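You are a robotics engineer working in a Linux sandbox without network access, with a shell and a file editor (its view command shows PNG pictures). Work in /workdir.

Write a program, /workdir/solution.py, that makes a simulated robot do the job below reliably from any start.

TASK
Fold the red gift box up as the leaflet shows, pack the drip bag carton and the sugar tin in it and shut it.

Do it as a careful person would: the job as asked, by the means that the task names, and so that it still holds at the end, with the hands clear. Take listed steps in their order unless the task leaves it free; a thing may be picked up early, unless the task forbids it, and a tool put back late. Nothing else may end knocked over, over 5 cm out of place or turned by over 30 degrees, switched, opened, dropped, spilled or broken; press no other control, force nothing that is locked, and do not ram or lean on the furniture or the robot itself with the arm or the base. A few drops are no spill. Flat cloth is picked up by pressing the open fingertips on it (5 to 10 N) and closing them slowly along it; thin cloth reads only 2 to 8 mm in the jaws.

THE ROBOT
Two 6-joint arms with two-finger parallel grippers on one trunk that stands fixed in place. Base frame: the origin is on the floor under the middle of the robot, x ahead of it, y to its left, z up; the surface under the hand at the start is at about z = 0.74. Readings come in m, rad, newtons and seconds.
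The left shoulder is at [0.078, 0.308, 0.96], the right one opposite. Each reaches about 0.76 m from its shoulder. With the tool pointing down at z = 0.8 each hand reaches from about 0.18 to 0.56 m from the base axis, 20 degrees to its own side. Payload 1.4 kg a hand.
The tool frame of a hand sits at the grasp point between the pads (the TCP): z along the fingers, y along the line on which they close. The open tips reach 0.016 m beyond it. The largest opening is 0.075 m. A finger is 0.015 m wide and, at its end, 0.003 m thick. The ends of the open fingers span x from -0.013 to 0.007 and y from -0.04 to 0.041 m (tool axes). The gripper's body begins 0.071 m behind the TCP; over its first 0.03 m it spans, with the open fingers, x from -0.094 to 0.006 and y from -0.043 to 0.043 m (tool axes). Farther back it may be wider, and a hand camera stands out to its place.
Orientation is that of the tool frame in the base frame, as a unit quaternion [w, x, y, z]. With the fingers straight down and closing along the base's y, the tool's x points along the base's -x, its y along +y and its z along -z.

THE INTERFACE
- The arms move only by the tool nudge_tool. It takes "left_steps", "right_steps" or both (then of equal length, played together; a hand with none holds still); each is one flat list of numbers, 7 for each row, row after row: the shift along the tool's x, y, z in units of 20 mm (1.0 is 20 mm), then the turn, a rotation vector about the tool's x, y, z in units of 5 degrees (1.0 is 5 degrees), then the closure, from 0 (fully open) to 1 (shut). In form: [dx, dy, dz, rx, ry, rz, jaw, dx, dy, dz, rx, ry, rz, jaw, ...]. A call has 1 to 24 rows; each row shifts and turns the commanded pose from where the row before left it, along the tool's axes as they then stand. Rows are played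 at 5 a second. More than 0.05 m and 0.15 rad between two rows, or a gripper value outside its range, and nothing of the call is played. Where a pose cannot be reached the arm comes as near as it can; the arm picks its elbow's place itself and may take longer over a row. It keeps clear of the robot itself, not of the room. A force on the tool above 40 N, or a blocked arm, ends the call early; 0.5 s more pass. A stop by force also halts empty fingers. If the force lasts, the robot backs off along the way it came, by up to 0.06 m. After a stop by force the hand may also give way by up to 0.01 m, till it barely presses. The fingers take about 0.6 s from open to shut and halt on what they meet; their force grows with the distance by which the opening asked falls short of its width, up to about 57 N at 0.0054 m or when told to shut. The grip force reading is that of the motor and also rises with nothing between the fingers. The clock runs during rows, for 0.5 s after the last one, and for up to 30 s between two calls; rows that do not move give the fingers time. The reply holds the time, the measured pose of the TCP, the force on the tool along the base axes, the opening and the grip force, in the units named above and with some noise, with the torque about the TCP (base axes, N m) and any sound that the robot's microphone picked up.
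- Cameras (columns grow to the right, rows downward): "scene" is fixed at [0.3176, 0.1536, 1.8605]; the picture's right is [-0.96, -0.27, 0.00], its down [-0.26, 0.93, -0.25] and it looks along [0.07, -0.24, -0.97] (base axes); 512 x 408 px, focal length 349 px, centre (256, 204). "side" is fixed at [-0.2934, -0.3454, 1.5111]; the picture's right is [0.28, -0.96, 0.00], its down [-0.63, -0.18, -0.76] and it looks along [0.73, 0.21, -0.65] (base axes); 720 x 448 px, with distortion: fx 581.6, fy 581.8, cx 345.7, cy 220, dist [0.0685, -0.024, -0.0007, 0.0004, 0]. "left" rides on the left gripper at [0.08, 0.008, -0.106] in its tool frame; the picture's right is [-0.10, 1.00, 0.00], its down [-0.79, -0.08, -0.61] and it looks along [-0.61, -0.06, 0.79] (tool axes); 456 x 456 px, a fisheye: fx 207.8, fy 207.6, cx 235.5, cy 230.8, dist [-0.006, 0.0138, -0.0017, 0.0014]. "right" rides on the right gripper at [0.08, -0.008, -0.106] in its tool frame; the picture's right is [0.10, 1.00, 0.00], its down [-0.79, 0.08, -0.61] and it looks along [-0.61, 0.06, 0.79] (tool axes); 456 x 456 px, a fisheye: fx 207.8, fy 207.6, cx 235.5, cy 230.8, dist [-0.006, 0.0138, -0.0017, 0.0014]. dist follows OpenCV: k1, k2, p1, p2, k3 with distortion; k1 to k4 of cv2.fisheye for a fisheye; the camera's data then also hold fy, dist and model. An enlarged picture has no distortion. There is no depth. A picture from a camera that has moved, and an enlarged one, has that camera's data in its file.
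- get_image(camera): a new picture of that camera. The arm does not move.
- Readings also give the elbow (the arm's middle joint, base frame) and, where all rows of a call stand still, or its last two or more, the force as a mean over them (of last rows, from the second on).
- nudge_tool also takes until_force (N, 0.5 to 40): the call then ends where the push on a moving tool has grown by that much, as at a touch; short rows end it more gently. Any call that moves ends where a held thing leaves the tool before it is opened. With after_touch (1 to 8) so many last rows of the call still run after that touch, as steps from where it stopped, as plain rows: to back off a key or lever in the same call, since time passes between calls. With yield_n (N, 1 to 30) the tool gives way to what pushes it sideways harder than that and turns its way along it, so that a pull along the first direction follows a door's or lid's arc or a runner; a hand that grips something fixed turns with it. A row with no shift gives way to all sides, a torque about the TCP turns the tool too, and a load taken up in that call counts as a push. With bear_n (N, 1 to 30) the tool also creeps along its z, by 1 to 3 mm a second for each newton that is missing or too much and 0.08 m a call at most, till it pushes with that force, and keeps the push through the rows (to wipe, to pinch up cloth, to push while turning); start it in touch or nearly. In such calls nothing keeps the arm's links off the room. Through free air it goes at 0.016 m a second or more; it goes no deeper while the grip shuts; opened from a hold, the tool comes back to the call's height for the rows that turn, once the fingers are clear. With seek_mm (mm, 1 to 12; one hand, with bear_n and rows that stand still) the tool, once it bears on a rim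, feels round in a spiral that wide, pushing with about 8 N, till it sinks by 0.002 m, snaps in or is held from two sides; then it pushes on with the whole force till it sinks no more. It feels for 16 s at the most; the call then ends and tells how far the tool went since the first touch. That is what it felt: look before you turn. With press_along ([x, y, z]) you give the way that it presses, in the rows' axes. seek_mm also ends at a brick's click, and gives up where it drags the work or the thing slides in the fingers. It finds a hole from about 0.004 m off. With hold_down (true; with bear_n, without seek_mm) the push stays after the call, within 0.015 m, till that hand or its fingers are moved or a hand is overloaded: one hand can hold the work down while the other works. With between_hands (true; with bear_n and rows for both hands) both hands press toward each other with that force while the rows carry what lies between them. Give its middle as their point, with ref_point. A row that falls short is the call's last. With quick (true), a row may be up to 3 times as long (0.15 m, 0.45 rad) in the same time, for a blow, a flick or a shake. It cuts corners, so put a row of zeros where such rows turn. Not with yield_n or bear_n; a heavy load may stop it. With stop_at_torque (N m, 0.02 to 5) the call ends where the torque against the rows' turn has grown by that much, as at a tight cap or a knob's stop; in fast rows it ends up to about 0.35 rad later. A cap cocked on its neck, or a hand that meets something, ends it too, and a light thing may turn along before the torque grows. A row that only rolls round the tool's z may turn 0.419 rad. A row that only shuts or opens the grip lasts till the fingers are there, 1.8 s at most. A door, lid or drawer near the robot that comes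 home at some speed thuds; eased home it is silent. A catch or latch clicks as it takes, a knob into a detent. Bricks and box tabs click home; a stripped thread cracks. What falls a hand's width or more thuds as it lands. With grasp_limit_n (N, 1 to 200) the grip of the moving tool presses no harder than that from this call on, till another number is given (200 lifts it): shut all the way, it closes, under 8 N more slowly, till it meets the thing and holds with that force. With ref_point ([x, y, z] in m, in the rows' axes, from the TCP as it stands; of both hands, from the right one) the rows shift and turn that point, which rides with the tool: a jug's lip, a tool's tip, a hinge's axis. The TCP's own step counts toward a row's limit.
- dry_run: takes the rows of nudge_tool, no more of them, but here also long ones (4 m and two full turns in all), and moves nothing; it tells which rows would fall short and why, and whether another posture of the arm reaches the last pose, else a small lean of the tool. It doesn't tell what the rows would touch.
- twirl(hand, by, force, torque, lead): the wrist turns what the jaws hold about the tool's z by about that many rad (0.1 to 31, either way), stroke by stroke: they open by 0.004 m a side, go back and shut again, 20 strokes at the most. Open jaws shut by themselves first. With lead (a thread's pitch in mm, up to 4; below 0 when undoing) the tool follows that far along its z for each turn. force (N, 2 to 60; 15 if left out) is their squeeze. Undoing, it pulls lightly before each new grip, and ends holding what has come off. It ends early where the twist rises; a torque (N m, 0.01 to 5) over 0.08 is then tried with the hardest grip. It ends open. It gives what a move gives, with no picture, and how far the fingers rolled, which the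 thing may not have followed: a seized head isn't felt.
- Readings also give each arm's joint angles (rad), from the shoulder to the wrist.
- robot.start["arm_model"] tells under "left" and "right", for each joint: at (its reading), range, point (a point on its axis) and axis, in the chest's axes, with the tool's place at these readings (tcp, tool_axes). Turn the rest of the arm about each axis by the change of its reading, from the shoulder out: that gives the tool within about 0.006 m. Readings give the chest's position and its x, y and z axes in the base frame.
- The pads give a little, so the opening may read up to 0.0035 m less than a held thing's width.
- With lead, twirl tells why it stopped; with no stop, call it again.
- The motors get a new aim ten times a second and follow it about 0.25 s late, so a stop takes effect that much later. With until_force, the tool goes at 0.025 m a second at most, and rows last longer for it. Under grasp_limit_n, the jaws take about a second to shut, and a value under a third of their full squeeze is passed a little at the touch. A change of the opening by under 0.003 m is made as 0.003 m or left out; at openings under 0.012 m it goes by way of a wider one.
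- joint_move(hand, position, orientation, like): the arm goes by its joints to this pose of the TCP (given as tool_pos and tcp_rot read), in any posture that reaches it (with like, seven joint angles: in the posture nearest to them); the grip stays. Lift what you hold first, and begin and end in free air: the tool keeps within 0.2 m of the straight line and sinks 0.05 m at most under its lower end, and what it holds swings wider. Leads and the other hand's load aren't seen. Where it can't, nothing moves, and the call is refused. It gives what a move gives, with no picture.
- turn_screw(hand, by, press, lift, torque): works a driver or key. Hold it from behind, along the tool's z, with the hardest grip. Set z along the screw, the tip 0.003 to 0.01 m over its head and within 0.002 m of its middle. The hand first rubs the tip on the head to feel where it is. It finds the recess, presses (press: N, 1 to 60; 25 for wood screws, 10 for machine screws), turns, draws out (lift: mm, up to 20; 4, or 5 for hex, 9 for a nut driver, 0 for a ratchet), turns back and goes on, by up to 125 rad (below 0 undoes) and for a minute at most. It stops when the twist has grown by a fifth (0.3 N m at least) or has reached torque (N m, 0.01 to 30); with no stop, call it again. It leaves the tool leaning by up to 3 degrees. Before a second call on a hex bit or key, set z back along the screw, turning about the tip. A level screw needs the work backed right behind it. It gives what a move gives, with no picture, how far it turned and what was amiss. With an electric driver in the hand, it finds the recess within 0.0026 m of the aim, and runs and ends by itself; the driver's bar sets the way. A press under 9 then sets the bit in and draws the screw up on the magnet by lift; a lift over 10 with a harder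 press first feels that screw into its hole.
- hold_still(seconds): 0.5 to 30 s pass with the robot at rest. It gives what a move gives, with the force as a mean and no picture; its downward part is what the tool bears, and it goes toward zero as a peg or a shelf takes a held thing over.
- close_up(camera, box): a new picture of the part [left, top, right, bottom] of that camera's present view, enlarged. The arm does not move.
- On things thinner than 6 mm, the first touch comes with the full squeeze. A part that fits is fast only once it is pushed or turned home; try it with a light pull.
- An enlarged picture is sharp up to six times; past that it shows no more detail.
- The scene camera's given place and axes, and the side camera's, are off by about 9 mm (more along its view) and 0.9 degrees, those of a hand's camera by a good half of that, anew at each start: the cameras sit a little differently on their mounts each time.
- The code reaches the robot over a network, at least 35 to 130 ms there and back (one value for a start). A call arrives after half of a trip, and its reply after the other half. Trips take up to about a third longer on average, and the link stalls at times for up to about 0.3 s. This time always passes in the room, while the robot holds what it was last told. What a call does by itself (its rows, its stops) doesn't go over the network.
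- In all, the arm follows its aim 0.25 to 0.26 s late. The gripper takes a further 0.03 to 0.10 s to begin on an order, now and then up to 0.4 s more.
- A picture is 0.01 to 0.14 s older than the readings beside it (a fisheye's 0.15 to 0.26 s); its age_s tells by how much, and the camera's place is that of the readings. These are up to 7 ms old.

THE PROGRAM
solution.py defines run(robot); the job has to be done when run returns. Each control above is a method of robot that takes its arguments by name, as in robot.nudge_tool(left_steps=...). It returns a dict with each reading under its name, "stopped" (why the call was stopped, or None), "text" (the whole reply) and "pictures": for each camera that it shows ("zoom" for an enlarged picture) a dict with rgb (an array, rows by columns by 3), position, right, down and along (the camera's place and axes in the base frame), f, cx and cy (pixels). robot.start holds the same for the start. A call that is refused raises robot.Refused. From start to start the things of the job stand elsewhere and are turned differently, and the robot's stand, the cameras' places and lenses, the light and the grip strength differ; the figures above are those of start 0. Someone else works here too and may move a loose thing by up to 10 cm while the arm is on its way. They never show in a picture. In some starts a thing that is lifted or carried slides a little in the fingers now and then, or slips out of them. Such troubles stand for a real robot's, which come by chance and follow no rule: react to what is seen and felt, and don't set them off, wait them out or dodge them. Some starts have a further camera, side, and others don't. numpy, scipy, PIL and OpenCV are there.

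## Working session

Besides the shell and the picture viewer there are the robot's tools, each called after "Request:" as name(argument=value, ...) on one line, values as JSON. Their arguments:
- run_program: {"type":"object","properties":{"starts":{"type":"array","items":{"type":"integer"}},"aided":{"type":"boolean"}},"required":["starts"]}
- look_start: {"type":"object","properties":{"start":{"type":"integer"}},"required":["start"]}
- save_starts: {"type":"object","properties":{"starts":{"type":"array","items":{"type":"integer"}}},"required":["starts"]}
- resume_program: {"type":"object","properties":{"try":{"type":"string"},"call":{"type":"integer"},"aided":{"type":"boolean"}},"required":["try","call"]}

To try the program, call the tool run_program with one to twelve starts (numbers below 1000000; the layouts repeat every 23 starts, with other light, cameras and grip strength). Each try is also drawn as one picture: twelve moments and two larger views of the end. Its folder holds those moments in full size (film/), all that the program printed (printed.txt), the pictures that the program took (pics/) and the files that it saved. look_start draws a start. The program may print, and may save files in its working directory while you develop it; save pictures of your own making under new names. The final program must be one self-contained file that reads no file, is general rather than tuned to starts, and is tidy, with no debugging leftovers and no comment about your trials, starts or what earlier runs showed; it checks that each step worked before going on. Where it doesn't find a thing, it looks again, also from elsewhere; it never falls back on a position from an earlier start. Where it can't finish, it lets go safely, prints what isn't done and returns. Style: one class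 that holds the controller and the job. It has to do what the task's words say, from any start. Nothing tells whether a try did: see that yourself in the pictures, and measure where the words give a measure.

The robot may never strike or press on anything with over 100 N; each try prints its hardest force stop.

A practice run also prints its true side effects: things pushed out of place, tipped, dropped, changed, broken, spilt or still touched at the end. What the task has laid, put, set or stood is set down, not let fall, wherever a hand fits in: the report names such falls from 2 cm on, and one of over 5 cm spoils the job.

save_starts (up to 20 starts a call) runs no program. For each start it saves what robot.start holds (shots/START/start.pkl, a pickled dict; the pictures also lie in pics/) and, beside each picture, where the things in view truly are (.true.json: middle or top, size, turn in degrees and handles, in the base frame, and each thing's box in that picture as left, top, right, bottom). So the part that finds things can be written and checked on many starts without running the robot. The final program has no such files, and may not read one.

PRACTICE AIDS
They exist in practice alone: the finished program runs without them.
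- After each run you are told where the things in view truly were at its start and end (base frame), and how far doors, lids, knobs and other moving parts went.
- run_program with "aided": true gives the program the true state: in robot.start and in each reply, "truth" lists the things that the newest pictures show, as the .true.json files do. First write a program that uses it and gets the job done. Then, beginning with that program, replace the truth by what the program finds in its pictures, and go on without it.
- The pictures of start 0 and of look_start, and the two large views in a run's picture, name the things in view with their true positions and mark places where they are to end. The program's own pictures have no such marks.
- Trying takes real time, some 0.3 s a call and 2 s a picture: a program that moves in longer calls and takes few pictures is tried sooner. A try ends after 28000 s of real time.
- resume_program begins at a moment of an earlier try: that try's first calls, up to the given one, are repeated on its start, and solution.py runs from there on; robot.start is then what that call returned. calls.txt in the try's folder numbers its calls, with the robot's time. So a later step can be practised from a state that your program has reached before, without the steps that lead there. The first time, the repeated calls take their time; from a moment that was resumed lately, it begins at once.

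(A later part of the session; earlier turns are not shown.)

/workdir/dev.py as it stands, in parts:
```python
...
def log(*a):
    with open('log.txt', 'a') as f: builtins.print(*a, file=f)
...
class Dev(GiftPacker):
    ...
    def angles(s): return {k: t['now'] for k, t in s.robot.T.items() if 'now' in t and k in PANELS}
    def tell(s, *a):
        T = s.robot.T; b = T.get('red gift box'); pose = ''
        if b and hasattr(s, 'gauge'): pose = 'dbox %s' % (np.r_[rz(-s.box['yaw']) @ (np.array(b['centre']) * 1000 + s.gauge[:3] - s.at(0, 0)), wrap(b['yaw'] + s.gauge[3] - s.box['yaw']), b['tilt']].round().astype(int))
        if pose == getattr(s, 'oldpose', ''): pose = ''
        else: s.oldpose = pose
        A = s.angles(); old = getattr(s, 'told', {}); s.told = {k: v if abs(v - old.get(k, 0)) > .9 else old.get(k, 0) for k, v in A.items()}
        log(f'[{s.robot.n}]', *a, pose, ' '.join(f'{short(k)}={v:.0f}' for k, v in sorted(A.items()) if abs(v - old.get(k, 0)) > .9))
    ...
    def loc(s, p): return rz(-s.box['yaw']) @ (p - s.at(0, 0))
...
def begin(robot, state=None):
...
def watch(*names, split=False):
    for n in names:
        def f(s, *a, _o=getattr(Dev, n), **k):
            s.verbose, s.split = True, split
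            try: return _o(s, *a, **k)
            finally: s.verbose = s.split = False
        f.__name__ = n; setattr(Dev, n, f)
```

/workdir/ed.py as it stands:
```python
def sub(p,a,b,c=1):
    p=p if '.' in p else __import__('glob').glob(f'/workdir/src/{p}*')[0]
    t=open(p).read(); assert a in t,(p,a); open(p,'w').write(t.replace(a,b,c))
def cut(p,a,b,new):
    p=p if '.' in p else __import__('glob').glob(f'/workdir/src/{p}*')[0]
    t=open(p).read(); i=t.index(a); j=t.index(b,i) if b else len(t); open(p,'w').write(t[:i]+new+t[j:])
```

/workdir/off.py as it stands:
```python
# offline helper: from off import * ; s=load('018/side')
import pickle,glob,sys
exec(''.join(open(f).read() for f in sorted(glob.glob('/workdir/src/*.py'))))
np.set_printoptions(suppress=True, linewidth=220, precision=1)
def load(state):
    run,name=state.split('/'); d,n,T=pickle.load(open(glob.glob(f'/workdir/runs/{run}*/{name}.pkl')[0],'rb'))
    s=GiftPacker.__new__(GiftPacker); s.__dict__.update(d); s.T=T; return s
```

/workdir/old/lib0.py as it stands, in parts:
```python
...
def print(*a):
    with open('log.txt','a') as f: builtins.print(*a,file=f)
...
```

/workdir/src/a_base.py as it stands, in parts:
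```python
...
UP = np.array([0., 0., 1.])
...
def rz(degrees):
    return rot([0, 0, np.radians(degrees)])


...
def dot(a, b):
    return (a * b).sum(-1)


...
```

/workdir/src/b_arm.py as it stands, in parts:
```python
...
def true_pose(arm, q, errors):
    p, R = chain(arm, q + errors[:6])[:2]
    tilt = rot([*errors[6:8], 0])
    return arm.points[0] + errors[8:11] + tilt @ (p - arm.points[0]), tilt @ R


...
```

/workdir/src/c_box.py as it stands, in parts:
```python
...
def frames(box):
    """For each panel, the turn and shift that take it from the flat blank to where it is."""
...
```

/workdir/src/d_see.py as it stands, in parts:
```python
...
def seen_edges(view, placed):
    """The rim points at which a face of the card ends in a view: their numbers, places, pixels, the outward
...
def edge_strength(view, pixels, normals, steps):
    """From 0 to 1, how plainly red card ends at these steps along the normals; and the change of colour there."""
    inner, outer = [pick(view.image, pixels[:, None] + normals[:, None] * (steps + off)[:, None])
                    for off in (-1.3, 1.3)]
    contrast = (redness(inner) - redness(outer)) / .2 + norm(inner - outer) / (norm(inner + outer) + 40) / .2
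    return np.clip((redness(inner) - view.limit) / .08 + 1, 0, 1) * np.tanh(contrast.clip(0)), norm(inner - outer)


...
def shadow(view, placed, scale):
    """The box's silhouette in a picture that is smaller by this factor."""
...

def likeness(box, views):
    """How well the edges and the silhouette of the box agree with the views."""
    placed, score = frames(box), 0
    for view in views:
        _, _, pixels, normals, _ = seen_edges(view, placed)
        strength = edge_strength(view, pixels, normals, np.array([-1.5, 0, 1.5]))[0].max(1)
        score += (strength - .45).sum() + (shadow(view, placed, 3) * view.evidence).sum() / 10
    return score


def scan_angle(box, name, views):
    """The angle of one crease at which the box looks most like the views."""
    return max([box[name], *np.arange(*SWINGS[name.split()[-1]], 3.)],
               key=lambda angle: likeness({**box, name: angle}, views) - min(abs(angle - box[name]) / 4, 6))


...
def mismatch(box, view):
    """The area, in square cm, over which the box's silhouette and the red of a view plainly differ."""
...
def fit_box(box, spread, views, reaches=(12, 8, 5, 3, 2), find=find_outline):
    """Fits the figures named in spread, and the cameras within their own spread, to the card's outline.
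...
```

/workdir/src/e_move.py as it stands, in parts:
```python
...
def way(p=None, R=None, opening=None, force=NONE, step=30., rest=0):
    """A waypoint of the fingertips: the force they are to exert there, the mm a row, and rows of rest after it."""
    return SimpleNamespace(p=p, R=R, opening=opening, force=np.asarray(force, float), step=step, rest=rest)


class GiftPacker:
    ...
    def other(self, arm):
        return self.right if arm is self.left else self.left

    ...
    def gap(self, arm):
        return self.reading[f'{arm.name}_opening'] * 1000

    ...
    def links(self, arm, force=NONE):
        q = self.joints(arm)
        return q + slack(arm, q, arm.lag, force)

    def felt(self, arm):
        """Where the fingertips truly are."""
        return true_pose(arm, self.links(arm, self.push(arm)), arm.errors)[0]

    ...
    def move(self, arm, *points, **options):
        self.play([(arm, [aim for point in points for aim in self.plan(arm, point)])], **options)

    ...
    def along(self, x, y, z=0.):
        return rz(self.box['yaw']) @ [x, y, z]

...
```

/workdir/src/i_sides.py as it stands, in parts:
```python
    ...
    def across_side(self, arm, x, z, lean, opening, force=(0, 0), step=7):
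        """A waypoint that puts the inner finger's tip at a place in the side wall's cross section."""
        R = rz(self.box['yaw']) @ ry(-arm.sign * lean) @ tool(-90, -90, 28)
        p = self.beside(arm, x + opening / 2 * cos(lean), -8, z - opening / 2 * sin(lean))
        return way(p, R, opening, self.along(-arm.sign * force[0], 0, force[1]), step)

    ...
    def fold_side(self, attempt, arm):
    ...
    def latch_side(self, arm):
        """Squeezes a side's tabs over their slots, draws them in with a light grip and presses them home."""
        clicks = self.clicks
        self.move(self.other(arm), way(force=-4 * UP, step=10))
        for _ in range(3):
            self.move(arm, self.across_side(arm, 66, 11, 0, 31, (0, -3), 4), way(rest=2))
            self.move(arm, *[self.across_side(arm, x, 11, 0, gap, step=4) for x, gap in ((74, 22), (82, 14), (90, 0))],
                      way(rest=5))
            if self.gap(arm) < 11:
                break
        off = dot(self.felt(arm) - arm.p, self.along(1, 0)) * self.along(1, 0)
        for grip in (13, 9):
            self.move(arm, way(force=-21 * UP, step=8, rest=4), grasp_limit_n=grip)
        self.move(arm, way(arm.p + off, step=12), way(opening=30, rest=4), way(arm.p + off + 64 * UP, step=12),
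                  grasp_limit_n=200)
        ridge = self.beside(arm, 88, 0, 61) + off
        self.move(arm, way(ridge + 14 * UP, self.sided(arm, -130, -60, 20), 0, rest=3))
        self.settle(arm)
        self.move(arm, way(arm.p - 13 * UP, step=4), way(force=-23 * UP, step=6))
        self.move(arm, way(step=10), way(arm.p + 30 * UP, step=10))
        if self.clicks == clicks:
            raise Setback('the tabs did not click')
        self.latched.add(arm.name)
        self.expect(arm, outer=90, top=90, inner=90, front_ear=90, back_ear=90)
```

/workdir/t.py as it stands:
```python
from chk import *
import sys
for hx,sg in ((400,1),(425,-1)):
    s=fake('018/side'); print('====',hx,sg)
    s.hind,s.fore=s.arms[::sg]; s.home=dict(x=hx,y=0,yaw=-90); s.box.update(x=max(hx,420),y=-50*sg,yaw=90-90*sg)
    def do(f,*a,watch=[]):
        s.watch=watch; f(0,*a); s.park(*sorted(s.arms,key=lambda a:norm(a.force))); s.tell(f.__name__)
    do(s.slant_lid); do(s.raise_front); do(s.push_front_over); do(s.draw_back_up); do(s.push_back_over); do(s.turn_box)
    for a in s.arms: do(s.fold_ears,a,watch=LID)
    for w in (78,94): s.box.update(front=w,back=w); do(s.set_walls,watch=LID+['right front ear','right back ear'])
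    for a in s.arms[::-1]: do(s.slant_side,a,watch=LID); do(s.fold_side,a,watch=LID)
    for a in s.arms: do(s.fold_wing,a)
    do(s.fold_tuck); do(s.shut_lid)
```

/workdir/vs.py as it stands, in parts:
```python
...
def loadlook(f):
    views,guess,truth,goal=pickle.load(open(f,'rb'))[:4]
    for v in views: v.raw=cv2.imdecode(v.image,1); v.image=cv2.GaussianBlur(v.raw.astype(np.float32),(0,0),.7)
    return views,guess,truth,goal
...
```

Request:
resume_program(try="082_start42", call=351, aided=true)

```text
start 42: the program ran to its end; ended at 959 s after 22 calls; force stops 0; side effects: gift box is still touched; picture: runs/087_start42/film.png
truly, at the start (base frame, m): red gift box middle [0.477, -0.127, 0.736], turned -102.0 degrees; drip bag carton middle [0.622, 0.164, 0.744], turned 149.0 degrees; red gift box inside top [0.481, -0.128, 0.738], turned -102.0 degrees; sugar tin middle [0.4, -0.504, 0.744], turned 148.0 degrees; red gift box right inner wall middle [0.437, -0.311, 0.736], turned to 0.0 degrees (shut 90.0, open 0.0); red gift box right front ear middle [0.373, -0.221, 0.736], turned to -0.0 degrees (shut 90.0, open 0.0); red gift box right wall top middle [0.444, -0.279, 0.736], turned to 0.0 degrees (shut 90.0, open 0.0); red gift box right outer wall middle [0.451, -0.247, 0.736], turned to -0.0 degrees (shut 90.0, open 0.0); red gift box right back ear middle [0.533, -0.255, 0.736], turned to 0.0 degrees (shut 90.0, open 0.0); red gift box front wall middle [0.395, -0.11, 0.736], turned to 0.0 degrees (shut 90.0, open 0.0); red gift box back wall middle [0.558, -0.144, 0.736], turned to -0.0 degrees (shut 90.0, open 0.0); red gift box right lid wing middle [0.617, -0.263, 0.736], turned to 0.0 degrees (shut 90.0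, open 0.0); red gift box left front ear middle [0.42, 0.001, 0.736], turned to -0.0 degrees (shut 90.0, open 0.0); red gift box lid middle [0.638, -0.161, 0.736], turned to -0.0 degrees (shut 90.0, open 0.0); red gift box left outer wall middle [0.502, -0.007, 0.736], turned to -0.0 degrees (shut 90.0, open 0.0); red gift box left back ear middle [0.581, -0.033, 0.736], turned to 0.0 degrees (shut 90.0, open 0.0)
truly, at the end (base frame, m): red gift box middle [0.447, -0.001, 0.736], turned -90.0 degrees; drip bag carton middle [0.532, 0.36, 0.744], turned 150.0 degrees; red gift box inside top [0.451, -0.001, 0.738], turned -90.0 degrees; sugar tin middle [0.4, -0.504, 0.744], turned 148.0 degrees; red gift box right wall top middle [0.447, -0.091, 0.797], turned to 69.5 degrees (shut 90.0, open 0.0); red gift box left front ear middle [0.416, 0.088, 0.766], turned to 91.2 degrees (shut 90.0, open 0.0); red gift box left back ear middle [0.477, 0.09, 0.764], turned to 88.3 degrees (shut 90.0, open 0.0); red gift box front wall middle [0.392, -0.001, 0.766], turned to 87.0 degrees (shut 90.0, open 0.0); red gift box back wall middle [0.501, -0.001, 0.766], turned to 90.8 degrees (shut 90.0, open 0.0); red gift box right inner wall middle [0.447, -0.087, 0.769], turned to 108.9 degrees (shut 90.0, open 0.0); red gift box right outer wall middle [0.447, -0.095, 0.766], turned to 89.8 degrees (shut 90.0, open 0.0); red gift box left outer wall middle [0.447, 0.122, 0.737], turned to 0.3 degrees (shut 90.0, open 0.0); red gift box right front ear middle [0.416, -0.091, 0.766], turned to 89.5 degrees (shut 90.0, open 0.0); red gift box right back ear middle [0.477, -0.091, 0.764], turned to 89.5 degrees (shut 90.0, open 0.0); red gift box right lid wing middle [0.53,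 -0.105, 0.839], turned to 0.1 degrees (shut 90.0, open 0.0); red gift box left wall top middle [0.447, 0.155, 0.737], turned to -0.0 degrees (shut 90.0, open 0.0)
truly, parts that move: red gift box right inner wall turns from 90 (shut) to 0 (open) degrees: 0 at the start, 0 to 109.1 on the way, 108.9 at the end; red gift box right front ear turns from 90 (shut) to 0 (open) degrees: -0 at the start, -0 to 94.3 on the way, 89.5 at the end; red gift box right wall top turns from 90 (shut) to 0 (open) degrees: 0 at the start, 0 to 98.4 on the way, 69.5 at the end; red gift box right outer wall turns from 90 (shut) to 0 (open) degrees: -0 at the start, -0 to 90.4 on the way, 89.8 at the end; red gift box right back ear turns from 90 (shut) to 0 (open) degrees: 0 at the start, 0 to 90 on the way, 89.5 at the end; red gift box front wall turns from 90 (shut) to 0 (open) degrees: 0 at the start, 0 to 87.6 on the way, 87 at the end; red gift box back wall turns from 90 (shut) to 0 (open) degrees: -0 at the start, -0 to 91.4 on the way, 90.8 at the end; red gift box right lid wing turns from 90 (shut) to 0 (open) degrees: 0 at the start, 0 to 0.1 on the way, 0.1 at the end
```

```bash
cd /workdir; cut -c1-170 runs/086_start24/log.txt; cut -c1-170 runs/087_start42/log.txt
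```

```text
[553] r [ 91 -26  62] e[ 0 -6 -1] F[ -1   1 -16] o0  back=90
[555] l [-45  44 184] e[-4 -5 -7] F[0 0 0] o64  
[556] l [-45  10 177] e[-3  1 -1] F[ 1  0 -1] o20  lid=15 tuck=0
[557] l [-45  10 177] e[-3  1 -1] F[ 1  0 -1] o2  lid=18
[557]   pinch 2.1  
[558] l [-45  10 177] e[-2  1  0] F[ 0  2 -7] o2  
[559] r [200 -20 120] e[ 3 -3  1] F[-3  4 -4] o0  
[562] r [115  63 123] e[ 0 -5 -1] F[ 0 -1  0] o0  
[564] r [ 62   7 103] e[-4  0 12] F[-5  6 -2] o0 dbox [0 0 0 1 0] RW=138 tuck=2
[565] r [ 52  19 108] e[ 1  4 12] F[-5  7 -3] o0 dbox [-1  2  0  1  0] RW=157
[566]   dwell  
[567] r [ 98   4 102] e[ 1 -3  1] F[-1  1  0] o0  RW=92
[568] r [200 -20 160] e[ 2 -2  3] F[-3  2 -2] o0  
[569] l [-160   21  241] e[-4 -1  0] F[ 1  0 -2] o30 dbox [3 9 0 5 0] lid=4 tuck=1
[569] END  
[360]   dwell  RBE=89 RFE=90 RI=35 RO=88 RT=98
[362] l [-35   8   4] e[-3 -2  0] F[ 1  1 -5] o0 dbox [ 0  0 -1 -1  0] RI=62
[363] r [81 -8 11] e[-2 -5 -3] F[1 0 1] o31 dbox [ 0  0 -1  0  0] RI=61
[364] r [90 -8 11] e[ 0 -3 -2] F[0 0 1] o9 dbox [-1  1 -1  0  0] RI=109 RO=90 RT=71
[365] r [90 -8 11] e[-2 -4 -4] F[  0   0 -20] o9  
[366] r [90 -8 11] e[-2 -4 -4] F[  0   0 -20] o9  
[367] r [90 -8 75] e[ 0 -3  0] F[ 0  0 -1] o30  RT=69
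[368] r [88  0 75] e[ 2 -2 -2] F[0 0 0] o0  
[369] r [88  0 75] e[ 2 -2 -2] F[0 0 0] o0  
[370] r [86  2 77] e[ 1 -3 -2] F[0 0 1] o0  
[371] r [86  2 77] e[ 1 -3 -1] F[0 0 0] o0  
[372] r [86  2 64] e[ 1 -4 -3] F[  0   0 -22] o0  
[373] r [86  2 94] e[ 0 -2  0] F[0 0 0] o0  
Traceback (most recent call last):
  File "solution.py", line 1832, in run
  File "solution.py", line 1853, in main
  File "solution.py", line 1325, in fold_side
  File "solution.py", line 1841, in f
  File "solution.py", line 1373, in latch_side
<run_path>.Setback: the tabs did not click
```

```bash
cd /workdir
cat > main3.tmp <<'E'
def latch_side(self, arm):
    clicks = self.clicks
    self.move(self.other(arm), way(force=-4 * UP, step=10))
    for _ in range(3):
        self.move(arm, self.across_side(arm, 66, 11, 0, 31, (0, -3), 4), way(rest=2))
        self.move(arm, *[self.across_side(arm, x, 11, 0, gap, step=4) for x, gap in ((74, 22), (82, 14), (90, 0))],
                  way(rest=5))
        if self.gap(arm) < 11:
            break
    def say(*a):
        A=self.angles(); log('      ',*a,'gap %.1f grip %.1f z %.1f'%(self.gap(arm),self.reading['right_grip_force'],self.loc(self.felt(arm))[2]),self.reading['right_wrist_force'],[A['right '+k] for k in ('outer','top','inner','front ear','back ear')])
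    say()
    for grip,push in ((13,21),(9,21),(9,27),(6,27),(4,27),(2,20)):
        self.move(arm, way(force=-push * UP, step=8, rest=4), grasp_limit_n=grip); say(grip,push)
Dev.latch_side=latch_side
def main(robot):
    watch('latch_side')
    s=begin(robot,'082_start42/c351'); s.goal='x'
    s.fold_side(0,s.right); s.tell('END')
E
./mk - < main3.tmp
```

```text
(no output)
```

Request:
resume_program(try="082_start42", call=351, aided=true)

```text
start 42: the program ran to its end; ended at 950 s after 19 calls; force stops 0; side effects: gift box is still touched; gift box right side is still touched; gift box right inner is still touched; picture: runs/088_start42/film.png
truly, at the start (base frame, m): red gift box middle [0.477, -0.127, 0.736], turned -102.0 degrees; drip bag carton middle [0.622, 0.164, 0.744], turned 149.0 degrees; red gift box inside top [0.481, -0.128, 0.738], turned -102.0 degrees; sugar tin middle [0.4, -0.504, 0.744], turned 148.0 degrees; red gift box right inner wall middle [0.437, -0.311, 0.736], turned to 0.0 degrees (shut 90.0, open 0.0); red gift box right front ear middle [0.373, -0.221, 0.736], turned to -0.0 degrees (shut 90.0, open 0.0); red gift box right wall top middle [0.444, -0.279, 0.736], turned to 0.0 degrees (shut 90.0, open 0.0); red gift box right outer wall middle [0.451, -0.247, 0.736], turned to -0.0 degrees (shut 90.0, open 0.0); red gift box right back ear middle [0.533, -0.255, 0.736], turned to 0.0 degrees (shut 90.0, open 0.0); red gift box front wall middle [0.395, -0.11, 0.736], turned to 0.0 degrees (shut 90.0, open 0.0); red gift box back wall middle [0.558, -0.144, 0.736], turned to -0.0 degrees (shut 90.0, open 0.0); red gift box right lid wing middle [0.617, -0.263, 0.736], turned to 0.0 degrees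 (shut 90.0, open 0.0); red gift box left front ear middle [0.42, 0.001, 0.736], turned to -0.0 degrees (shut 90.0, open 0.0); red gift box lid middle [0.638, -0.161, 0.736], turned to -0.0 degrees (shut 90.0, open 0.0); red gift box left outer wall middle [0.502, -0.007, 0.736], turned to -0.0 degrees (shut 90.0, open 0.0); red gift box left back ear middle [0.581, -0.033, 0.736], turned to 0.0 degrees (shut 90.0, open 0.0)
truly, at the end (base frame, m): red gift box middle [0.447, 0.0, 0.736], turned -90.0 degrees; drip bag carton middle [0.532, 0.36, 0.744], turned 150.0 degrees; red gift box inside top [0.451, 0.0, 0.738], turned -90.0 degrees; sugar tin middle [0.4, -0.504, 0.744], turned 148.0 degrees; red gift box right front ear middle [0.415, -0.09, 0.766], turned to 89.5 degrees (shut 90.0, open 0.0); red gift box right outer wall middle [0.447, -0.094, 0.766], turned to 89.7 degrees (shut 90.0, open 0.0); red gift box right inner wall middle [0.447, -0.087, 0.768], turned to 99.6 degrees (shut 90.0, open 0.0); red gift box right wall top middle [0.447, -0.091, 0.796], turned to 80.7 degrees (shut 90.0, open 0.0); red gift box right back ear middle [0.477, -0.091, 0.764], turned to 89.5 degrees (shut 90.0, open 0.0); red gift box left front ear middle [0.416, 0.089, 0.766], turned to 91.2 degrees (shut 90.0, open 0.0); red gift box left back ear middle [0.477, 0.09, 0.764], turned to 88.3 degrees (shut 90.0, open 0.0); red gift box front wall middle [0.392, 0.0, 0.766], turned to 87.7 degrees (shut 90.0, open 0.0); red gift box back wall middle [0.501, -0.001, 0.766], turned to 90.8 degrees (shut 90.0, open 0.0); red gift box left outer wall middle [0.448, 0.123, 0.737], turned to 0.1 degrees (shut 90.0, open 0.0); red gift box left wall top middle [0.448,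 0.155, 0.737], turned to -0.0 degrees (shut 90.0, open 0.0); red gift box lid middle [0.53, -0.001, 0.839], turned to -35.1 degrees (shut 90.0, open 0.0)
truly, parts that move: red gift box right inner wall turns from 90 (shut) to 0 (open) degrees: 0 at the start, 0 to 109.6 on the way, 99.6 at the end; red gift box right front ear turns from 90 (shut) to 0 (open) degrees: -0 at the start, -0 to 94.3 on the way, 89.5 at the end; red gift box right wall top turns from 90 (shut) to 0 (open) degrees: 0 at the start, 0 to 98.3 on the way, 80.7 at the end; red gift box right outer wall turns from 90 (shut) to 0 (open) degrees: -0 at the start, -0 to 90.4 on the way, 89.7 at the end; red gift box right back ear turns from 90 (shut) to 0 (open) degrees: 0 at the start, 0 to 90.1 on the way, 89.5 at the end; red gift box front wall turns from 90 (shut) to 0 (open) degrees: 0 at the start, 0 to 87.7 on the way, 87.7 at the end; red gift box back wall turns from 90 (shut) to 0 (open) degrees: -0 at the start, -0 to 91.4 on the way, 90.8 at the end; red gift box right lid wing turns from 90 (shut) to 0 (open) degrees: 0 at the start, 0 to 0.1 on the way, 0.1 at the end
```

```bash
cd /workdir; cut -c1-170 runs/088_start42/log.txt
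```

```text
[360]   dwell  RBE=89 RFE=90 RI=35 RO=88 RT=98
[362] l [-35   8   4] e[-1 -2  0] F[ 1  0 -5] o0  RI=63
[363] r [81 -8 11] e[-1 -5 -2] F[0 0 1] o29  RI=62
[364] r [90 -8 11] e[-1 -4 -1] F[1 0 0] o8 dbox [-2  1  0  0  0] RI=110 RO=90 RT=71
       gap 8.4 grip 52.9 z 9.8 [1.2, 2.1, 0.1] [90.0, 70.6, 109.6, 89.5, 89.5]
   HEARD 365 heard: click, click
[365] r [90 -8 11] e[-4 -4 -4] F[  1  -1 -19] o9 dbox [-2  1 -1  0  0] RI=100 RT=81
       13 21 gap 9.0 grip 13.8 z 6.6 [1.3, 1.1, 15.9] [89.7, 80.7, 99.7, 89.5, 89.5]
[366] r [90 -8 11] e[-4 -4 -7] F[  1  -2 -17] o9  
       9 21 gap 9.2 grip 10.7 z 3.7 [2.6, 2.2, 14.1] [89.7, 80.7, 99.7, 89.5, 89.5]
[367] r [90 -8 11] e[-4 -5 -7] F[  1  -2 -23] o9  
       9 27 gap 9.0 grip 11.0 z 3.9 [2.0, 3.3, 21.7] [89.7, 80.7, 99.6, 89.5, 89.5]
[368] r [90 -8 11] e[-4 -5 -7] F[  1  -2 -23] o9  
       6 27 gap 9.2 grip 6.1 z 3.9 [1.5, 2.2, 21.4] [89.7, 80.7, 99.6, 89.5, 89.5]
[369] r [90 -8 11] e[-4 -5 -7] F[  1  -2 -23] o9  
       4 27 gap 9.2 grip 5.6 z 3.9 [2.1, 1.7, 21.6] [89.7, 80.7, 99.6, 89.5, 89.5]
[370] r [90 -8 11] e[-4 -4 -8] F[  1  -2 -15] o9  
       2 20 gap 9.2 grip 5.7 z 3.5 [1.2, 1.8, 15.9] [89.7, 80.7, 99.6, 89.5, 89.5]
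[370] END  
```

```bash
cd /workdir && cat > main3.tmp <<'E'
def latch_side(self, arm):
    clicks = self.clicks
    self.move(self.other(arm), way(force=-4 * UP, step=10))
    def say(*a):
        A=self.angles(); R=rz(-self.box['yaw'])@true_pose(arm,self.links(arm),arm.errors)[1]
        log('      ',*a,'gap %.1f grip %.1f tilt %.1f'%(self.gap(arm),self.reading['right_grip_force'],np.degrees(R[0,2])),self.loc(self.felt(arm)),self.reading['right_wrist_force'],[A['right '+k] for k in ('outer','top','inner')], self.robot.T['red gift box']['tilt'])
    for lean in (0,0,-5,5):
        self.move(arm, self.across_side(arm, 66, 11, lean, 31, (0, -3), 4), way(rest=2),grasp_limit_n=200)
        self.move(arm, *[self.across_side(arm, x, 11, lean, gap, step=4) for x, gap in ((74, 22), (82, 14), (90, 0))],
                  way(rest=5))
        say(lean)
        for grip,push in ((13,21),(9,21),(9,27),(5,27)):
            self.move(arm, way(force=-push * UP, step=8, rest=4), grasp_limit_n=grip); say(grip,push)
            if self.clicks>clicks: return
Dev.latch_side=latch_side
def main(robot):
    s=begin(robot,'082_start42/c351'); s.goal='x'
    s.fold_side(0,s.right); s.tell('END')
E
./mk - < main3.tmp
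```

```text
(no output)
```

Request:
resume_program(try="082_start42", call=351, aided=true)

```text
start 42: the program ran to its end; ended at 941 s after 14 calls; force stops 0; side effects: gift box is still touched; gift box right side is still touched; gift box right inner is still touched; picture: runs/089_start42/film.png
truly, at the start (base frame, m): red gift box middle [0.477, -0.127, 0.736], turned -102.0 degrees; drip bag carton middle [0.622, 0.164, 0.744], turned 149.0 degrees; red gift box inside top [0.481, -0.128, 0.738], turned -102.0 degrees; sugar tin middle [0.4, -0.504, 0.744], turned 148.0 degrees; red gift box right inner wall middle [0.437, -0.311, 0.736], turned to 0.0 degrees (shut 90.0, open 0.0); red gift box right front ear middle [0.373, -0.221, 0.736], turned to -0.0 degrees (shut 90.0, open 0.0); red gift box right wall top middle [0.444, -0.279, 0.736], turned to 0.0 degrees (shut 90.0, open 0.0); red gift box right outer wall middle [0.451, -0.247, 0.736], turned to -0.0 degrees (shut 90.0, open 0.0); red gift box right back ear middle [0.533, -0.255, 0.736], turned to 0.0 degrees (shut 90.0, open 0.0); red gift box front wall middle [0.395, -0.11, 0.736], turned to 0.0 degrees (shut 90.0, open 0.0); red gift box back wall middle [0.558, -0.144, 0.736], turned to -0.0 degrees (shut 90.0, open 0.0); red gift box right lid wing middle [0.617, -0.263, 0.736], turned to 0.0 degrees (shut 90.0, open 0.0); red gift box left front ear middle [0.42, 0.001, 0.736], turned to -0.0 degrees (shut 90.0, open 0.0); red gift box lid middle [0.638, -0.161, 0.736], turned to -0.0 degrees (shut 90.0, open 0.0); red gift box left outer wall middle [0.502, -0.007, 0.736], turned to -0.0 degrees (shut 90.0, open 0.0); red gift box left back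 ear middle [0.581, -0.033, 0.736], turned to 0.0 degrees (shut 90.0, open 0.0)
truly, at the end (base frame, m): red gift box middle [0.446, -0.001, 0.736], turned -90.0 degrees; drip bag carton middle [0.532, 0.36, 0.744], turned 150.0 degrees; red gift box inside top [0.45, -0.002, 0.738], turned -90.0 degrees; sugar tin middle [0.4, -0.504, 0.744], turned 148.0 degrees; red gift box right front ear middle [0.414, -0.091, 0.766], turned to 89.5 degrees (shut 90.0, open 0.0); red gift box right outer wall middle [0.446, -0.095, 0.766], turned to 89.7 degrees (shut 90.0, open 0.0); red gift box right inner wall middle [0.446, -0.088, 0.768], turned to 100.1 degrees (shut 90.0, open 0.0); red gift box right wall top middle [0.446, -0.092, 0.796], turned to 80.2 degrees (shut 90.0, open 0.0); red gift box right back ear middle [0.476, -0.092, 0.764], turned to 89.5 degrees (shut 90.0, open 0.0); red gift box left front ear middle [0.415, 0.088, 0.766], turned to 91.2 degrees (shut 90.0, open 0.0); red gift box left back ear middle [0.477, 0.089, 0.764], turned to 88.3 degrees (shut 90.0, open 0.0); red gift box back wall middle [0.5, -0.002, 0.766], turned to 90.8 degrees (shut 90.0, open 0.0); red gift box front wall middle [0.391, -0.001, 0.766], turned to 87.6 degrees (shut 90.0, open 0.0); red gift box left outer wall middle [0.447, 0.122, 0.737], turned to 0.1 degrees (shut 90.0, open 0.0); red gift box left wall top middle [0.447, 0.154, 0.737], turned to -0.0 degrees (shut 90.0, open 0.0); red gift box lid middle [0.529, -0.002, 0.839], turned to -35.1 degrees (shut 90.0, open 0.0)
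truly, parts that move: red gift box right inner wall turns from 90 (shut) to 0 (open) degrees: 0 at the start, 0 to 109.6 on the way, 100.1 at the end; red gift box right front ear turns from 90 (shut) to 0 (open) degrees: -0 at the start, -0 to 94.3 on the way, 89.5 at the end; red gift box right wall top turns from 90 (shut) to 0 (open) degrees: 0 at the start, 0 to 98.2 on the way, 80.2 at the end; red gift box right outer wall turns from 90 (shut) to 0 (open) degrees: -0 at the start, -0 to 90.4 on the way, 89.7 at the end; red gift box right back ear turns from 90 (shut) to 0 (open) degrees: 0 at the start, 0 to 90.1 on the way, 89.5 at the end; red gift box front wall turns from 90 (shut) to 0 (open) degrees: 0 at the start, 0 to 87.7 on the way, 87.6 at the end; red gift box back wall turns from 90 (shut) to 0 (open) degrees: -0 at the start, -0 to 91.4 on the way, 90.8 at the end; red gift box right lid wing turns from 90 (shut) to 0 (open) degrees: 0 at the start, 0 to 0.1 on the way, 0.1 at the end
```

Request:
resume_program(try="082_start42", call=351, aided=true)

```text
start 42: the program ran to its end; ended at 941 s after 14 calls; force stops 0; side effects: gift box is still touched; gift box right side is still touched; gift box right inner is still touched; picture: runs/090_start42/film.png
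truly, at the start (base frame, m): red gift box middle [0.477, -0.127, 0.736], turned -102.0 degrees; drip bag carton middle [0.622, 0.164, 0.744], turned 149.0 degrees; red gift box inside top [0.481, -0.128, 0.738], turned -102.0 degrees; sugar tin middle [0.4, -0.504, 0.744], turned 148.0 degrees; red gift box right inner wall middle [0.437, -0.311, 0.736], turned to 0.0 degrees (shut 90.0, open 0.0); red gift box right front ear middle [0.373, -0.221, 0.736], turned to -0.0 degrees (shut 90.0, open 0.0); red gift box right wall top middle [0.444, -0.279, 0.736], turned to 0.0 degrees (shut 90.0, open 0.0); red gift box right outer wall middle [0.451, -0.247, 0.736], turned to -0.0 degrees (shut 90.0, open 0.0); red gift box right back ear middle [0.533, -0.255, 0.736], turned to 0.0 degrees (shut 90.0, open 0.0); red gift box front wall middle [0.395, -0.11, 0.736], turned to 0.0 degrees (shut 90.0, open 0.0); red gift box back wall middle [0.558, -0.144, 0.736], turned to -0.0 degrees (shut 90.0, open 0.0); red gift box right lid wing middle [0.617, -0.263, 0.736], turned to 0.0 degrees (shut 90.0, open 0.0); red gift box left front ear middle [0.42, 0.001, 0.736], turned to -0.0 degrees (shut 90.0, open 0.0); red gift box lid middle [0.638, -0.161, 0.736], turned to -0.0 degrees (shut 90.0, open 0.0); red gift box left outer wall middle [0.502, -0.007, 0.736], turned to -0.0 degrees (shut 90.0, open 0.0); red gift box left back ear middle [0.581, -0.033, 0.736], turned to 0.0 degrees (shut 90.0, open 0.0)
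truly, at the end (base frame, m): red gift box middle [0.446, -0.001, 0.736], turned -90.0 degrees; drip bag carton middle [0.532, 0.36, 0.744], turned 150.0 degrees; red gift box inside top [0.45, -0.002, 0.738], turned -90.0 degrees; sugar tin middle [0.4, -0.504, 0.744], turned 148.0 degrees; red gift box right front ear middle [0.414, -0.091, 0.766], turned to 89.5 degrees (shut 90.0, open 0.0); red gift box right outer wall middle [0.446, -0.095, 0.766], turned to 89.7 degrees (shut 90.0, open 0.0); red gift box right inner wall middle [0.446, -0.088, 0.768], turned to 99.9 degrees (shut 90.0, open 0.0); red gift box right wall top middle [0.446, -0.092, 0.796], turned to 80.5 degrees (shut 90.0, open 0.0); red gift box right back ear middle [0.476, -0.092, 0.764], turned to 89.5 degrees (shut 90.0, open 0.0); red gift box left front ear middle [0.415, 0.088, 0.766], turned to 91.2 degrees (shut 90.0, open 0.0); red gift box left back ear middle [0.476, 0.089, 0.764], turned to 88.3 degrees (shut 90.0, open 0.0); red gift box back wall middle [0.5, -0.002, 0.766], turned to 90.8 degrees (shut 90.0, open 0.0); red gift box front wall middle [0.391, -0.001, 0.766], turned to 87.6 degrees (shut 90.0, open 0.0); red gift box left outer wall middle [0.447, 0.122, 0.737], turned to 0.1 degrees (shut 90.0, open 0.0); red gift box left wall top middle [0.447, 0.154, 0.737], turned to -0.0 degrees (shut 90.0, open 0.0); red gift box lid middle [0.529, -0.002, 0.839], turned to -35.1 degrees (shut 90.0, open 0.0)
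truly, parts that move: red gift box right inner wall turns from 90 (shut) to 0 (open) degrees: 0 at the start, 0 to 109.6 on the way, 99.9 at the end; red gift box right front ear turns from 90 (shut) to 0 (open) degrees: -0 at the start, -0 to 94.3 on the way, 89.5 at the end; red gift box right wall top turns from 90 (shut) to 0 (open) degrees: 0 at the start, 0 to 98.2 on the way, 80.5 at the end; red gift box right outer wall turns from 90 (shut) to 0 (open) degrees: -0 at the start, -0 to 90.4 on the way, 89.7 at the end; red gift box right back ear turns from 90 (shut) to 0 (open) degrees: 0 at the start, 0 to 90.1 on the way, 89.5 at the end; red gift box front wall turns from 90 (shut) to 0 (open) degrees: 0 at the start, 0 to 87.7 on the way, 87.6 at the end; red gift box back wall turns from 90 (shut) to 0 (open) degrees: -0 at the start, -0 to 91.4 on the way, 90.8 at the end; red gift box right lid wing turns from 90 (shut) to 0 (open) degrees: 0 at the start, 0 to 0.1 on the way, 0.1 at the end
```

```bash
cd /workdir; cut -c1-170 runs/089_start42/log.txt runs/090_start42/log.txt
```

```text
[360]   dwell dbox [ 0  0 -1 -1  0] RBE=89 RFE=91 RI=36 RO=89 RT=98
       0 gap 8.4 grip 51.4 tilt -0.4 [ 89.6 -14.1   6.8] [0.7, 1.1, -1.8] [90.0, 70.5, 109.6] 0
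   HEARD 365 heard: click, click
       13 21 gap 9.0 grip 14.5 tilt -0.8 [ 87.6 -14.5   4.8] [2.3, 2.9, 16.3] [89.7, 80.2, 100.2] 0
[365] END dbox [-1  0 -1  0  0] RFE=90 RI=100 RO=90 RT=80
[360]   dwell dbox [ 0  0 -1 -1  0] RBE=89 RFE=91 RI=36 RO=89 RT=98
       0 gap 8.4 grip 51.4 tilt -0.4 [ 89.6 -14.1   6.8] [0.7, 1.1, -1.8] [90.0, 70.5, 109.6] 0
   HEARD 365 heard: click, click
       13 21 gap 9.0 grip 14.6 tilt -0.7 [ 87.5 -13.    6. ] [1.3, 0.7, 16.6] [89.7, 80.5, 99.9] 0
[365] END dbox [-1  0 -1  0  0] RFE=90 RI=100 RO=90 RT=80
```

```bash
cd /workdir && python - <<'E'
from ed import *
cut('i_','''        clicks = self.clicks
        self.move(self.other(arm), way(force=-4''','''        self.move(arm, way(arm.p + off, step=12), way(opening=30''','''        clicks = self.clicks
        self.move(self.other(arm), way(force=-4 * UP, step=10))
        for cant in (-3.5, -6, 0, -6):
            self.move(arm, self.across_side(arm, 66, 11, 0, 31, (0, -3), 4), way(rest=2), grasp_limit_n=200)
            self.move(arm, *[self.across_side(arm, x, 11, lean, gap, step=4)
                             for x, lean, gap in ((74, 0, 22), (82, 0, 14), (90, cant, 0))], way(rest=5))
            off = dot(self.felt(arm) - arm.p, self.along(1, 0)) * self.along(1, 0)
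            for grip in (13, 9) if self.gap(arm) < 11 else ():
                self.move(arm, way(force=-21 * UP, step=8, rest=4), grasp_limit_n=grip)
            if self.clicks > clicks:
                break
''')
sub('i_','''"""Squeezes a side's tabs over their slots, draws them in with a light grip and presses them home."""''','''"""Squeezes a side's tabs over their slots, draws them in with a light grip and presses them home.

        The hand is canted a little, so that the inner finger bears on the foot of the inner wall.
        """''')
E
sed -n '/def latch_side/,$p' src/i_sides.py
cat > main3.tmp <<'E'
def main(robot):
    watch('latch_side')
    s=begin(robot,'082_start42/c351'); s.goal='x'
    s.fold_side(0,s.right); s.tell('END')
E
./mk; python t.py 2>&1 | grep -E "====|fold_side|fold_wing" | cut -c1-420; ./mk - < main3.tmp
```

```text
    def latch_side(self, arm):
        """Squeezes a side's tabs over their slots, draws them in with a light grip and presses them home.

        The hand is canted a little, so that the inner finger bears on the foot of the inner wall.
        """
        clicks = self.clicks
        self.move(self.other(arm), way(force=-4 * UP, step=10))
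        for cant in (-3.5, -6, 0, -6):
            self.move(arm, self.across_side(arm, 66, 11, 0, 31, (0, -3), 4), way(rest=2), grasp_limit_n=200)
            self.move(arm, *[self.across_side(arm, x, 11, lean, gap, step=4)
                             for x, lean, gap in ((74, 0, 22), (82, 0, 14), (90, cant, 0))], way(rest=5))
            off = dot(self.felt(arm) - arm.p, self.along(1, 0)) * self.along(1, 0)
            for grip in (13, 9) if self.gap(arm) < 11 else ():
                self.move(arm, way(force=-21 * UP, step=8, rest=4), grasp_limit_n=grip)
            if self.clicks > clicks:
                break
        self.move(arm, way(arm.p + off, step=12), way(opening=30, rest=4), way(arm.p + off + 64 * UP, step=12),
                  grasp_limit_n=200)
        ridge = self.beside(arm, 88, 0, 61) + off
        self.move(arm, way(ridge + 14 * UP, self.sided(arm, -130, -60, 20), 0, rest=3))
        self.settle(arm)
        self.move(arm, way(arm.p - 13 * UP, step=4), way(force=-23 * UP, step=6))
        self.move(arm, way(step=10), way(arm.p + 30 * UP, step=10))
        if self.clicks == clicks:
            raise Setback('the tabs did not click')
        self.latched.add(arm.name)
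        self.expect(arm, outer=90, top=90, inner=90, front_ear=90, back_ear=90)
==== 400 1
fold_side | r hands 21 j5/j5[90, -8, 32]
fold_side | l hands 23 j5/j5[-90, -8, 22]
==== 425 -1
fold_side | r hands 24 j5/j5[90, -8, 22]
fold_wing | r IK -2 [110, 129, 206] q[0.1, 1.1, 0.4, 1.4, 0.6, -0.5]
```

```bash
cd /workdir && python - <<'E'
from ed import *
sub('i_','(-3.5, -6, 0, -6)','(-3, -5, 0, -5)')
sub('i_','''            if self.clicks > clicks:
                break
        self.move(arm, way(arm.p + off, step=12), way(opening=30, rest=4), way(arm.p + off + 64 * UP, step=12),
                  grasp_limit_n=200)
''','''            self.move(arm, way(arm.p + off, step=12))
            if self.clicks > clicks:
                break
        self.move(arm, way(opening=30, rest=4), way(arm.p + 64 * UP, step=12), grasp_limit_n=200)
''')
E
./mk - < main3.tmp
```

```text
(no output)
```

Request:
resume_program(try="082_start42", call=351, aided=true)

```text
start 42: the program ran to its end; ended at 960 s after 23 calls; force stops 0; side effects: gift box is still touched; picture: runs/091_start42/film.png
truly, at the start (base frame, m): red gift box middle [0.477, -0.127, 0.736], turned -102.0 degrees; drip bag carton middle [0.622, 0.164, 0.744], turned 149.0 degrees; red gift box inside top [0.481, -0.128, 0.738], turned -102.0 degrees; sugar tin middle [0.4, -0.504, 0.744], turned 148.0 degrees; red gift box right inner wall middle [0.437, -0.311, 0.736], turned to 0.0 degrees (shut 90.0, open 0.0); red gift box right front ear middle [0.373, -0.221, 0.736], turned to -0.0 degrees (shut 90.0, open 0.0); red gift box right wall top middle [0.444, -0.279, 0.736], turned to 0.0 degrees (shut 90.0, open 0.0); red gift box right outer wall middle [0.451, -0.247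, 0.736], turned to -0.0 degrees (shut 90.0, open 0.0); red gift box right back ear middle [0.533, -0.255, 0.736], turned to 0.0 degrees (shut 90.0, open 0.0); red gift box front wall middle [0.395, -0.11, 0.736], turned to 0.0 degrees (shut 90.0, open 0.0); red gift box back wall middle [0.558, -0.144, 0.736], turned to -0.0 degrees (shut 90.0, open 0.0); red gift box right lid wing middle [0.617, -0.263, 0.736], turned to 0.0 degrees (shut 90.0, open 0.0); red gift box left front ear middle [0.42, 0.001, 0.736], turned to -0.0 degrees (shut 90.0, open 0.0); red gift box lid middle [0.638, -0.161, 0.736], turned to -0.0 degrees (shut 90.0, open 0.0); red gift box left outer wall middle [0.502, -0.007, 0.736], turned to -0.0 degrees (shut 90.0, open 0.0); red gift box left back ear middle [0.581, -0.033, 0.736], turned to 0.0 degrees (shut 90.0, open 0.0)
truly, at the end (base frame, m): red gift box middle [0.448, -0.001, 0.736], turned -90.0 degrees; drip bag carton middle [0.532, 0.36, 0.744], turned 150.0 degrees; red gift box inside top [0.452, -0.001, 0.738], turned -90.0 degrees; sugar tin middle [0.4, -0.504, 0.744], turned 148.0 degrees; red gift box right wall top middle [0.448, -0.091, 0.795], turned to 94.9 degrees (shut 90.0, open 0.0); red gift box left front ear middle [0.416, 0.089, 0.765], turned to 91.2 degrees (shut 90.0, open 0.0); red gift box left back ear middle [0.477, 0.09, 0.764], turned to 88.3 degrees (shut 90.0, open 0.0); red gift box front wall middle [0.393, -0.001, 0.766], turned to 88.0 degrees (shut 90.0, open 0.0); red gift box back wall middle [0.501, -0.001, 0.766], turned to 90.8 degrees (shut 90.0, open 0.0); red gift box right outer wall middle [0.448, -0.094, 0.766], turned to 89.6 degrees (shut 90.0, open 0.0); red gift box left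 outer wall middle [0.447, 0.122, 0.737], turned to 0.4 degrees (shut 90.0, open 0.0); red gift box right inner wall middle [0.448, -0.088, 0.766], turned to 85.5 degrees (shut 90.0, open 0.0); red gift box right front ear middle [0.417, -0.091, 0.765], turned to 89.5 degrees (shut 90.0, open 0.0); red gift box right back ear middle [0.478, -0.091, 0.764], turned to 89.5 degrees (shut 90.0, open 0.0); red gift box right lid wing middle [0.531, -0.104, 0.839], turned to 0.1 degrees (shut 90.0, open 0.0); red gift box left wall top middle [0.447, 0.155, 0.737], turned to -0.0 degrees (shut 90.0, open 0.0)
truly, parts that move: red gift box right inner wall turns from 90 (shut) to 0 (open) degrees: 0 at the start, 0 to 108.1 on the way, 85.5 at the end; red gift box right front ear turns from 90 (shut) to 0 (open) degrees: -0 at the start, -0 to 94.3 on the way, 89.5 at the end; red gift box right wall top turns from 90 (shut) to 0 (open) degrees: 0 at the start, 0 to 98.3 on the way, 94.9 at the end; red gift box right outer wall turns from 90 (shut) to 0 (open) degrees: -0 at the start, -0 to 90.4 on the way, 89.6 at the end; red gift box right back ear turns from 90 (shut) to 0 (open) degrees: 0 at the start, 0 to 90.1 on the way, 89.5 at the end; red gift box front wall turns from 90 (shut) to 0 (open) degrees: 0 at the start, 0 to 88 on the way, 88 at the end; red gift box back wall turns from 90 (shut) to 0 (open) degrees: -0 at the start, -0 to 91.4 on the way, 90.8 at the end; red gift box right lid wing turns from 90 (shut) to 0 (open) degrees: 0 at the start, 0 to 0.1 on the way, 0.1 at the end
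```

```bash
cd /workdir; cut -c1-170 runs/091_start42/log.txt; cat tv.py; cat vs.py | head -40
```

```text
[360]   dwell  RBE=89 RFE=91 RI=35 RO=89 RT=98
[362] l [-35   8   4] e[-2 -2  1] F[ 1  1 -6] o0  RFE=90 RI=64
[363] r [81 -8 11] e[ 0 -7 -4] F[0 0 1] o29  RI=62
[364] r [90 -8 11] e[-2 -6 -2] F[1 0 1] o9 dbox [-1  2  0  0  0] RI=108 RO=90 RT=72
   HEARD 365 heard: click, click
[365] r [90 -8 11] e[-4 -4 -5] F[  0   0 -19] o9 dbox [-1  2 -1  0  0] RI=101 RT=80
[366] r [90 -8 11] e[-4 -4 -5] F[  0   0 -19] o9  
[367] r [88 -8 11] e[ 1 -5 -5] F[0 0 2] o10 dbox [-1  2  0  0  0] 
[368] r [88 -8 75] e[ 1 -2  0] F[ 0  0 -1] o30 dbox [-1  2 -1  0  0] RI=99
[369] r [86  0 75] e[ 3 -3 -4] F[0 0 1] o0  
[370] r [86  0 75] e[ 3 -3 -4] F[0 0 1] o0  
[371] r [84  2 78] e[ 0 -1 -3] F[0 0 1] o0  
[372] r [86  2 78] e[ 2 -3 -5] F[1 0 1] o0  
[373] r [86  2 65] e[ 2 -4 -6] F[  1  -1 -21] o0  RI=86 RT=95
[374] r [86  2 95] e[ 0 -1  0] F[0 0 0] o0  
[374] END  
import os; os.environ['OMP_NUM_THREADS']=os.environ['OPENBLAS_NUM_THREADS']='1'
from vs import *
import time,sys
from multiprocessing import Pool
cv2.setNumThreads(1)
def short(n): return ''.join(w[0] for w in n.split()).upper() if ' ' in n else n
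def H(b,n):
    R,t=frames(b)[n]; p=PANELS[n]; return (R@(p.crease+p.length*p.out)+t)[2]-b['z']
def one(d):
    prev=dict.fromkeys(PANELS,0); est=None; E=[]; t0=time.time(); out=d[-2:]+':'; lat=set()
    for f in sorted(glob.glob(d+'/look*.pkl')):
        views,guess,truth,goal=loadlook(f)
        for sd in ('left','right'):
            if truth[sd+' outer']>86 and truth[sd+' top']>80: lat.add(sd)
        shut='shutting' in goal
        hid=[k for k in PANELS if k=='floor' or k.split()[0] in lat and 'wing' not in k or shut and ('wing' in k or k=='tuck')]
        if os.environ.get('NH'): hid=['floor']
        loose=[k for k in PANELS if guess[k]!=prev[k] and k not in hid]; firm=[k for k in PANELS if k not in hid+loose]
        g={**guess,**{k:est[k] for k in PANELS if est and guess[k]==prev[k]}}
        sc,est=fit_folded({**g,**{k:prev[k] for k in loose}} if os.environ.get('PREV') else g,views,loose,firm,12)
        if os.environ.get('ALL'): sc,est=fit_folded(est,views,[k for k in PANELS if k not in hid],[],12)
        prev=truth; m=mismatch(est,views[0]); o='m%.0f '%m if m>3 else ''
        e={k:wrap(est[k]-truth[k]) for k in est if k not in hid}; E.append([e.get(k,0) for k in ('x','y','yaw','front','back','lid','tuck')])
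        for k in ('tuck','left inner','right inner'):
            if k not in hid and abs(H(est,k)-H(truth,k))>4.5: o+=f'h{short(k)}={H(est,k):.0f}/{H(truth,k):.0f} '
        o+=' '.join(f'{short(k)}={est[k]:.0f}/{truth[k]:.0f}' for k in e if abs(e[k])>(3 if k in ('x','y') else 2.6 if k in ('yaw','front','back') else 4 if k=='lid' else 15 if k[-3:] in('top','ner') else 6))
        if o: out+=f' [{f[-6:-4]}] {o[:90]}'
    return out[:500]+' t %.1f'%((time.time()-t0)/len(E))
    '\n   med %s mad %s t %.1f'%(np.median(E,0),np.median(abs(E-np.median(E,0)),0),(time.time()-t0)/len(E))
ds=[d for pat in sys.argv[1:] for d in sorted(glob.glob(f'runs/{pat}*'))]
for o in Pool(2).imap(one,ds): print(o)
from off import *
import copy
def loadlook(f):
    views,guess,truth,goal=pickle.load(open(f,'rb'))[:4]
    for v in views: v.raw=cv2.imdecode(v.image,1); v.image=cv2.GaussianBlur(v.raw.astype(np.float32),(0,0),.7)
    return views,guess,truth,goal
def sheet(rows,h=300,name='m0.png'):
    rows=[np.hstack([cv2.resize(i,(i.shape[1]*h//i.shape[0],h),interpolation=cv2.INTER_AREA) for i in r]) for r in rows]
    w=max(r.shape[1] for r in rows); cv2.imwrite(name,np.vstack([np.pad(r,((0,0),(0,w-r.shape[1]),(0,0))) for r in rows])[...,::-1])
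```

```bash
cd /workdir && cat off.py && python - <<'E'
from ed import *
cut('d_','def likeness(box, views):','def scan_angle','''def edge_support(view, placed):
    """How plainly, from 0 to 1, each edge point that should show in a view does so."""
    _, _, pixels, normals, _ = seen_edges(view, placed)
    return edge_strength(view, pixels, normals, np.array([-1.5, 0, 1.5]))[0].max(1)


def likeness(box, views):
    """How well the edges and the silhouette of the box agree with the views."""
    placed = frames(box)
    return sum((edge_support(view, placed) - .45).sum() + (shadow(view, placed, 3) * view.evidence).sum() / 10
               for view in views)


''')
E
./mk; cat > tq.py <<'E'
from vs import *
for d in sorted(glob.glob('runs/082*')):
    a=[];b=[];m=[]
    for f in sorted(glob.glob(d+'/look*.pkl')):
        views,guess,truth,goal=loadlook(f)
        t=fit_box(truth,dict(x=3,y=3,yaw=1),views[:1],(3,2),find_edges)[0]
        a.append(edge_support(views[0],frames(t)).mean()); b.append(edge_support(views[0],frames({**t,'x':t['x']+15,'y':t['y']+12,'yaw':t['yaw']+10})).mean()); m.append(mismatch(t,views[0]))
    print(d[-2:],'good min %.2f med %.2f | bad max %.2f | mism max %.0f'%(min(a),np.median(a),max(b),max(m)))
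E
python tq.py
```

```text
# offline helper: from off import * ; s=load('018/side')
import pickle,glob,sys
exec(''.join(open(f).read() for f in sorted(glob.glob('/workdir/src/*.py'))))
np.set_printoptions(suppress=True, linewidth=220, precision=1)
def load(state):
    run,name=state.split('/'); d,n,T=pickle.load(open(glob.glob(f'/workdir/runs/{run}*/{name}.pkl')[0],'rb'))
    s=GiftPacker.__new__(GiftPacker); s.__dict__.update(d); s.T=T; return s
24 good min 0.84 med 0.89 | bad max 0.29 | mism max 2
40 good min 0.84 med 0.90 | bad max 0.26 | mism max 1
41 good min 0.73 med 0.73 | bad max 0.35 | mism max 0
42 good min 0.85 med 0.89 | bad max 0.19 | mism max 1
43 good min 0.84 med 0.88 | bad max 0.34 | mism max 1
45 good min 0.85 med 0.89 | bad max 0.31 | mism max 1
49 good min 0.82 med 0.88 | bad max 0.31 | mism max 2
54 good min 0.86 med 0.91 | bad max 0.21 | mism max 2
```

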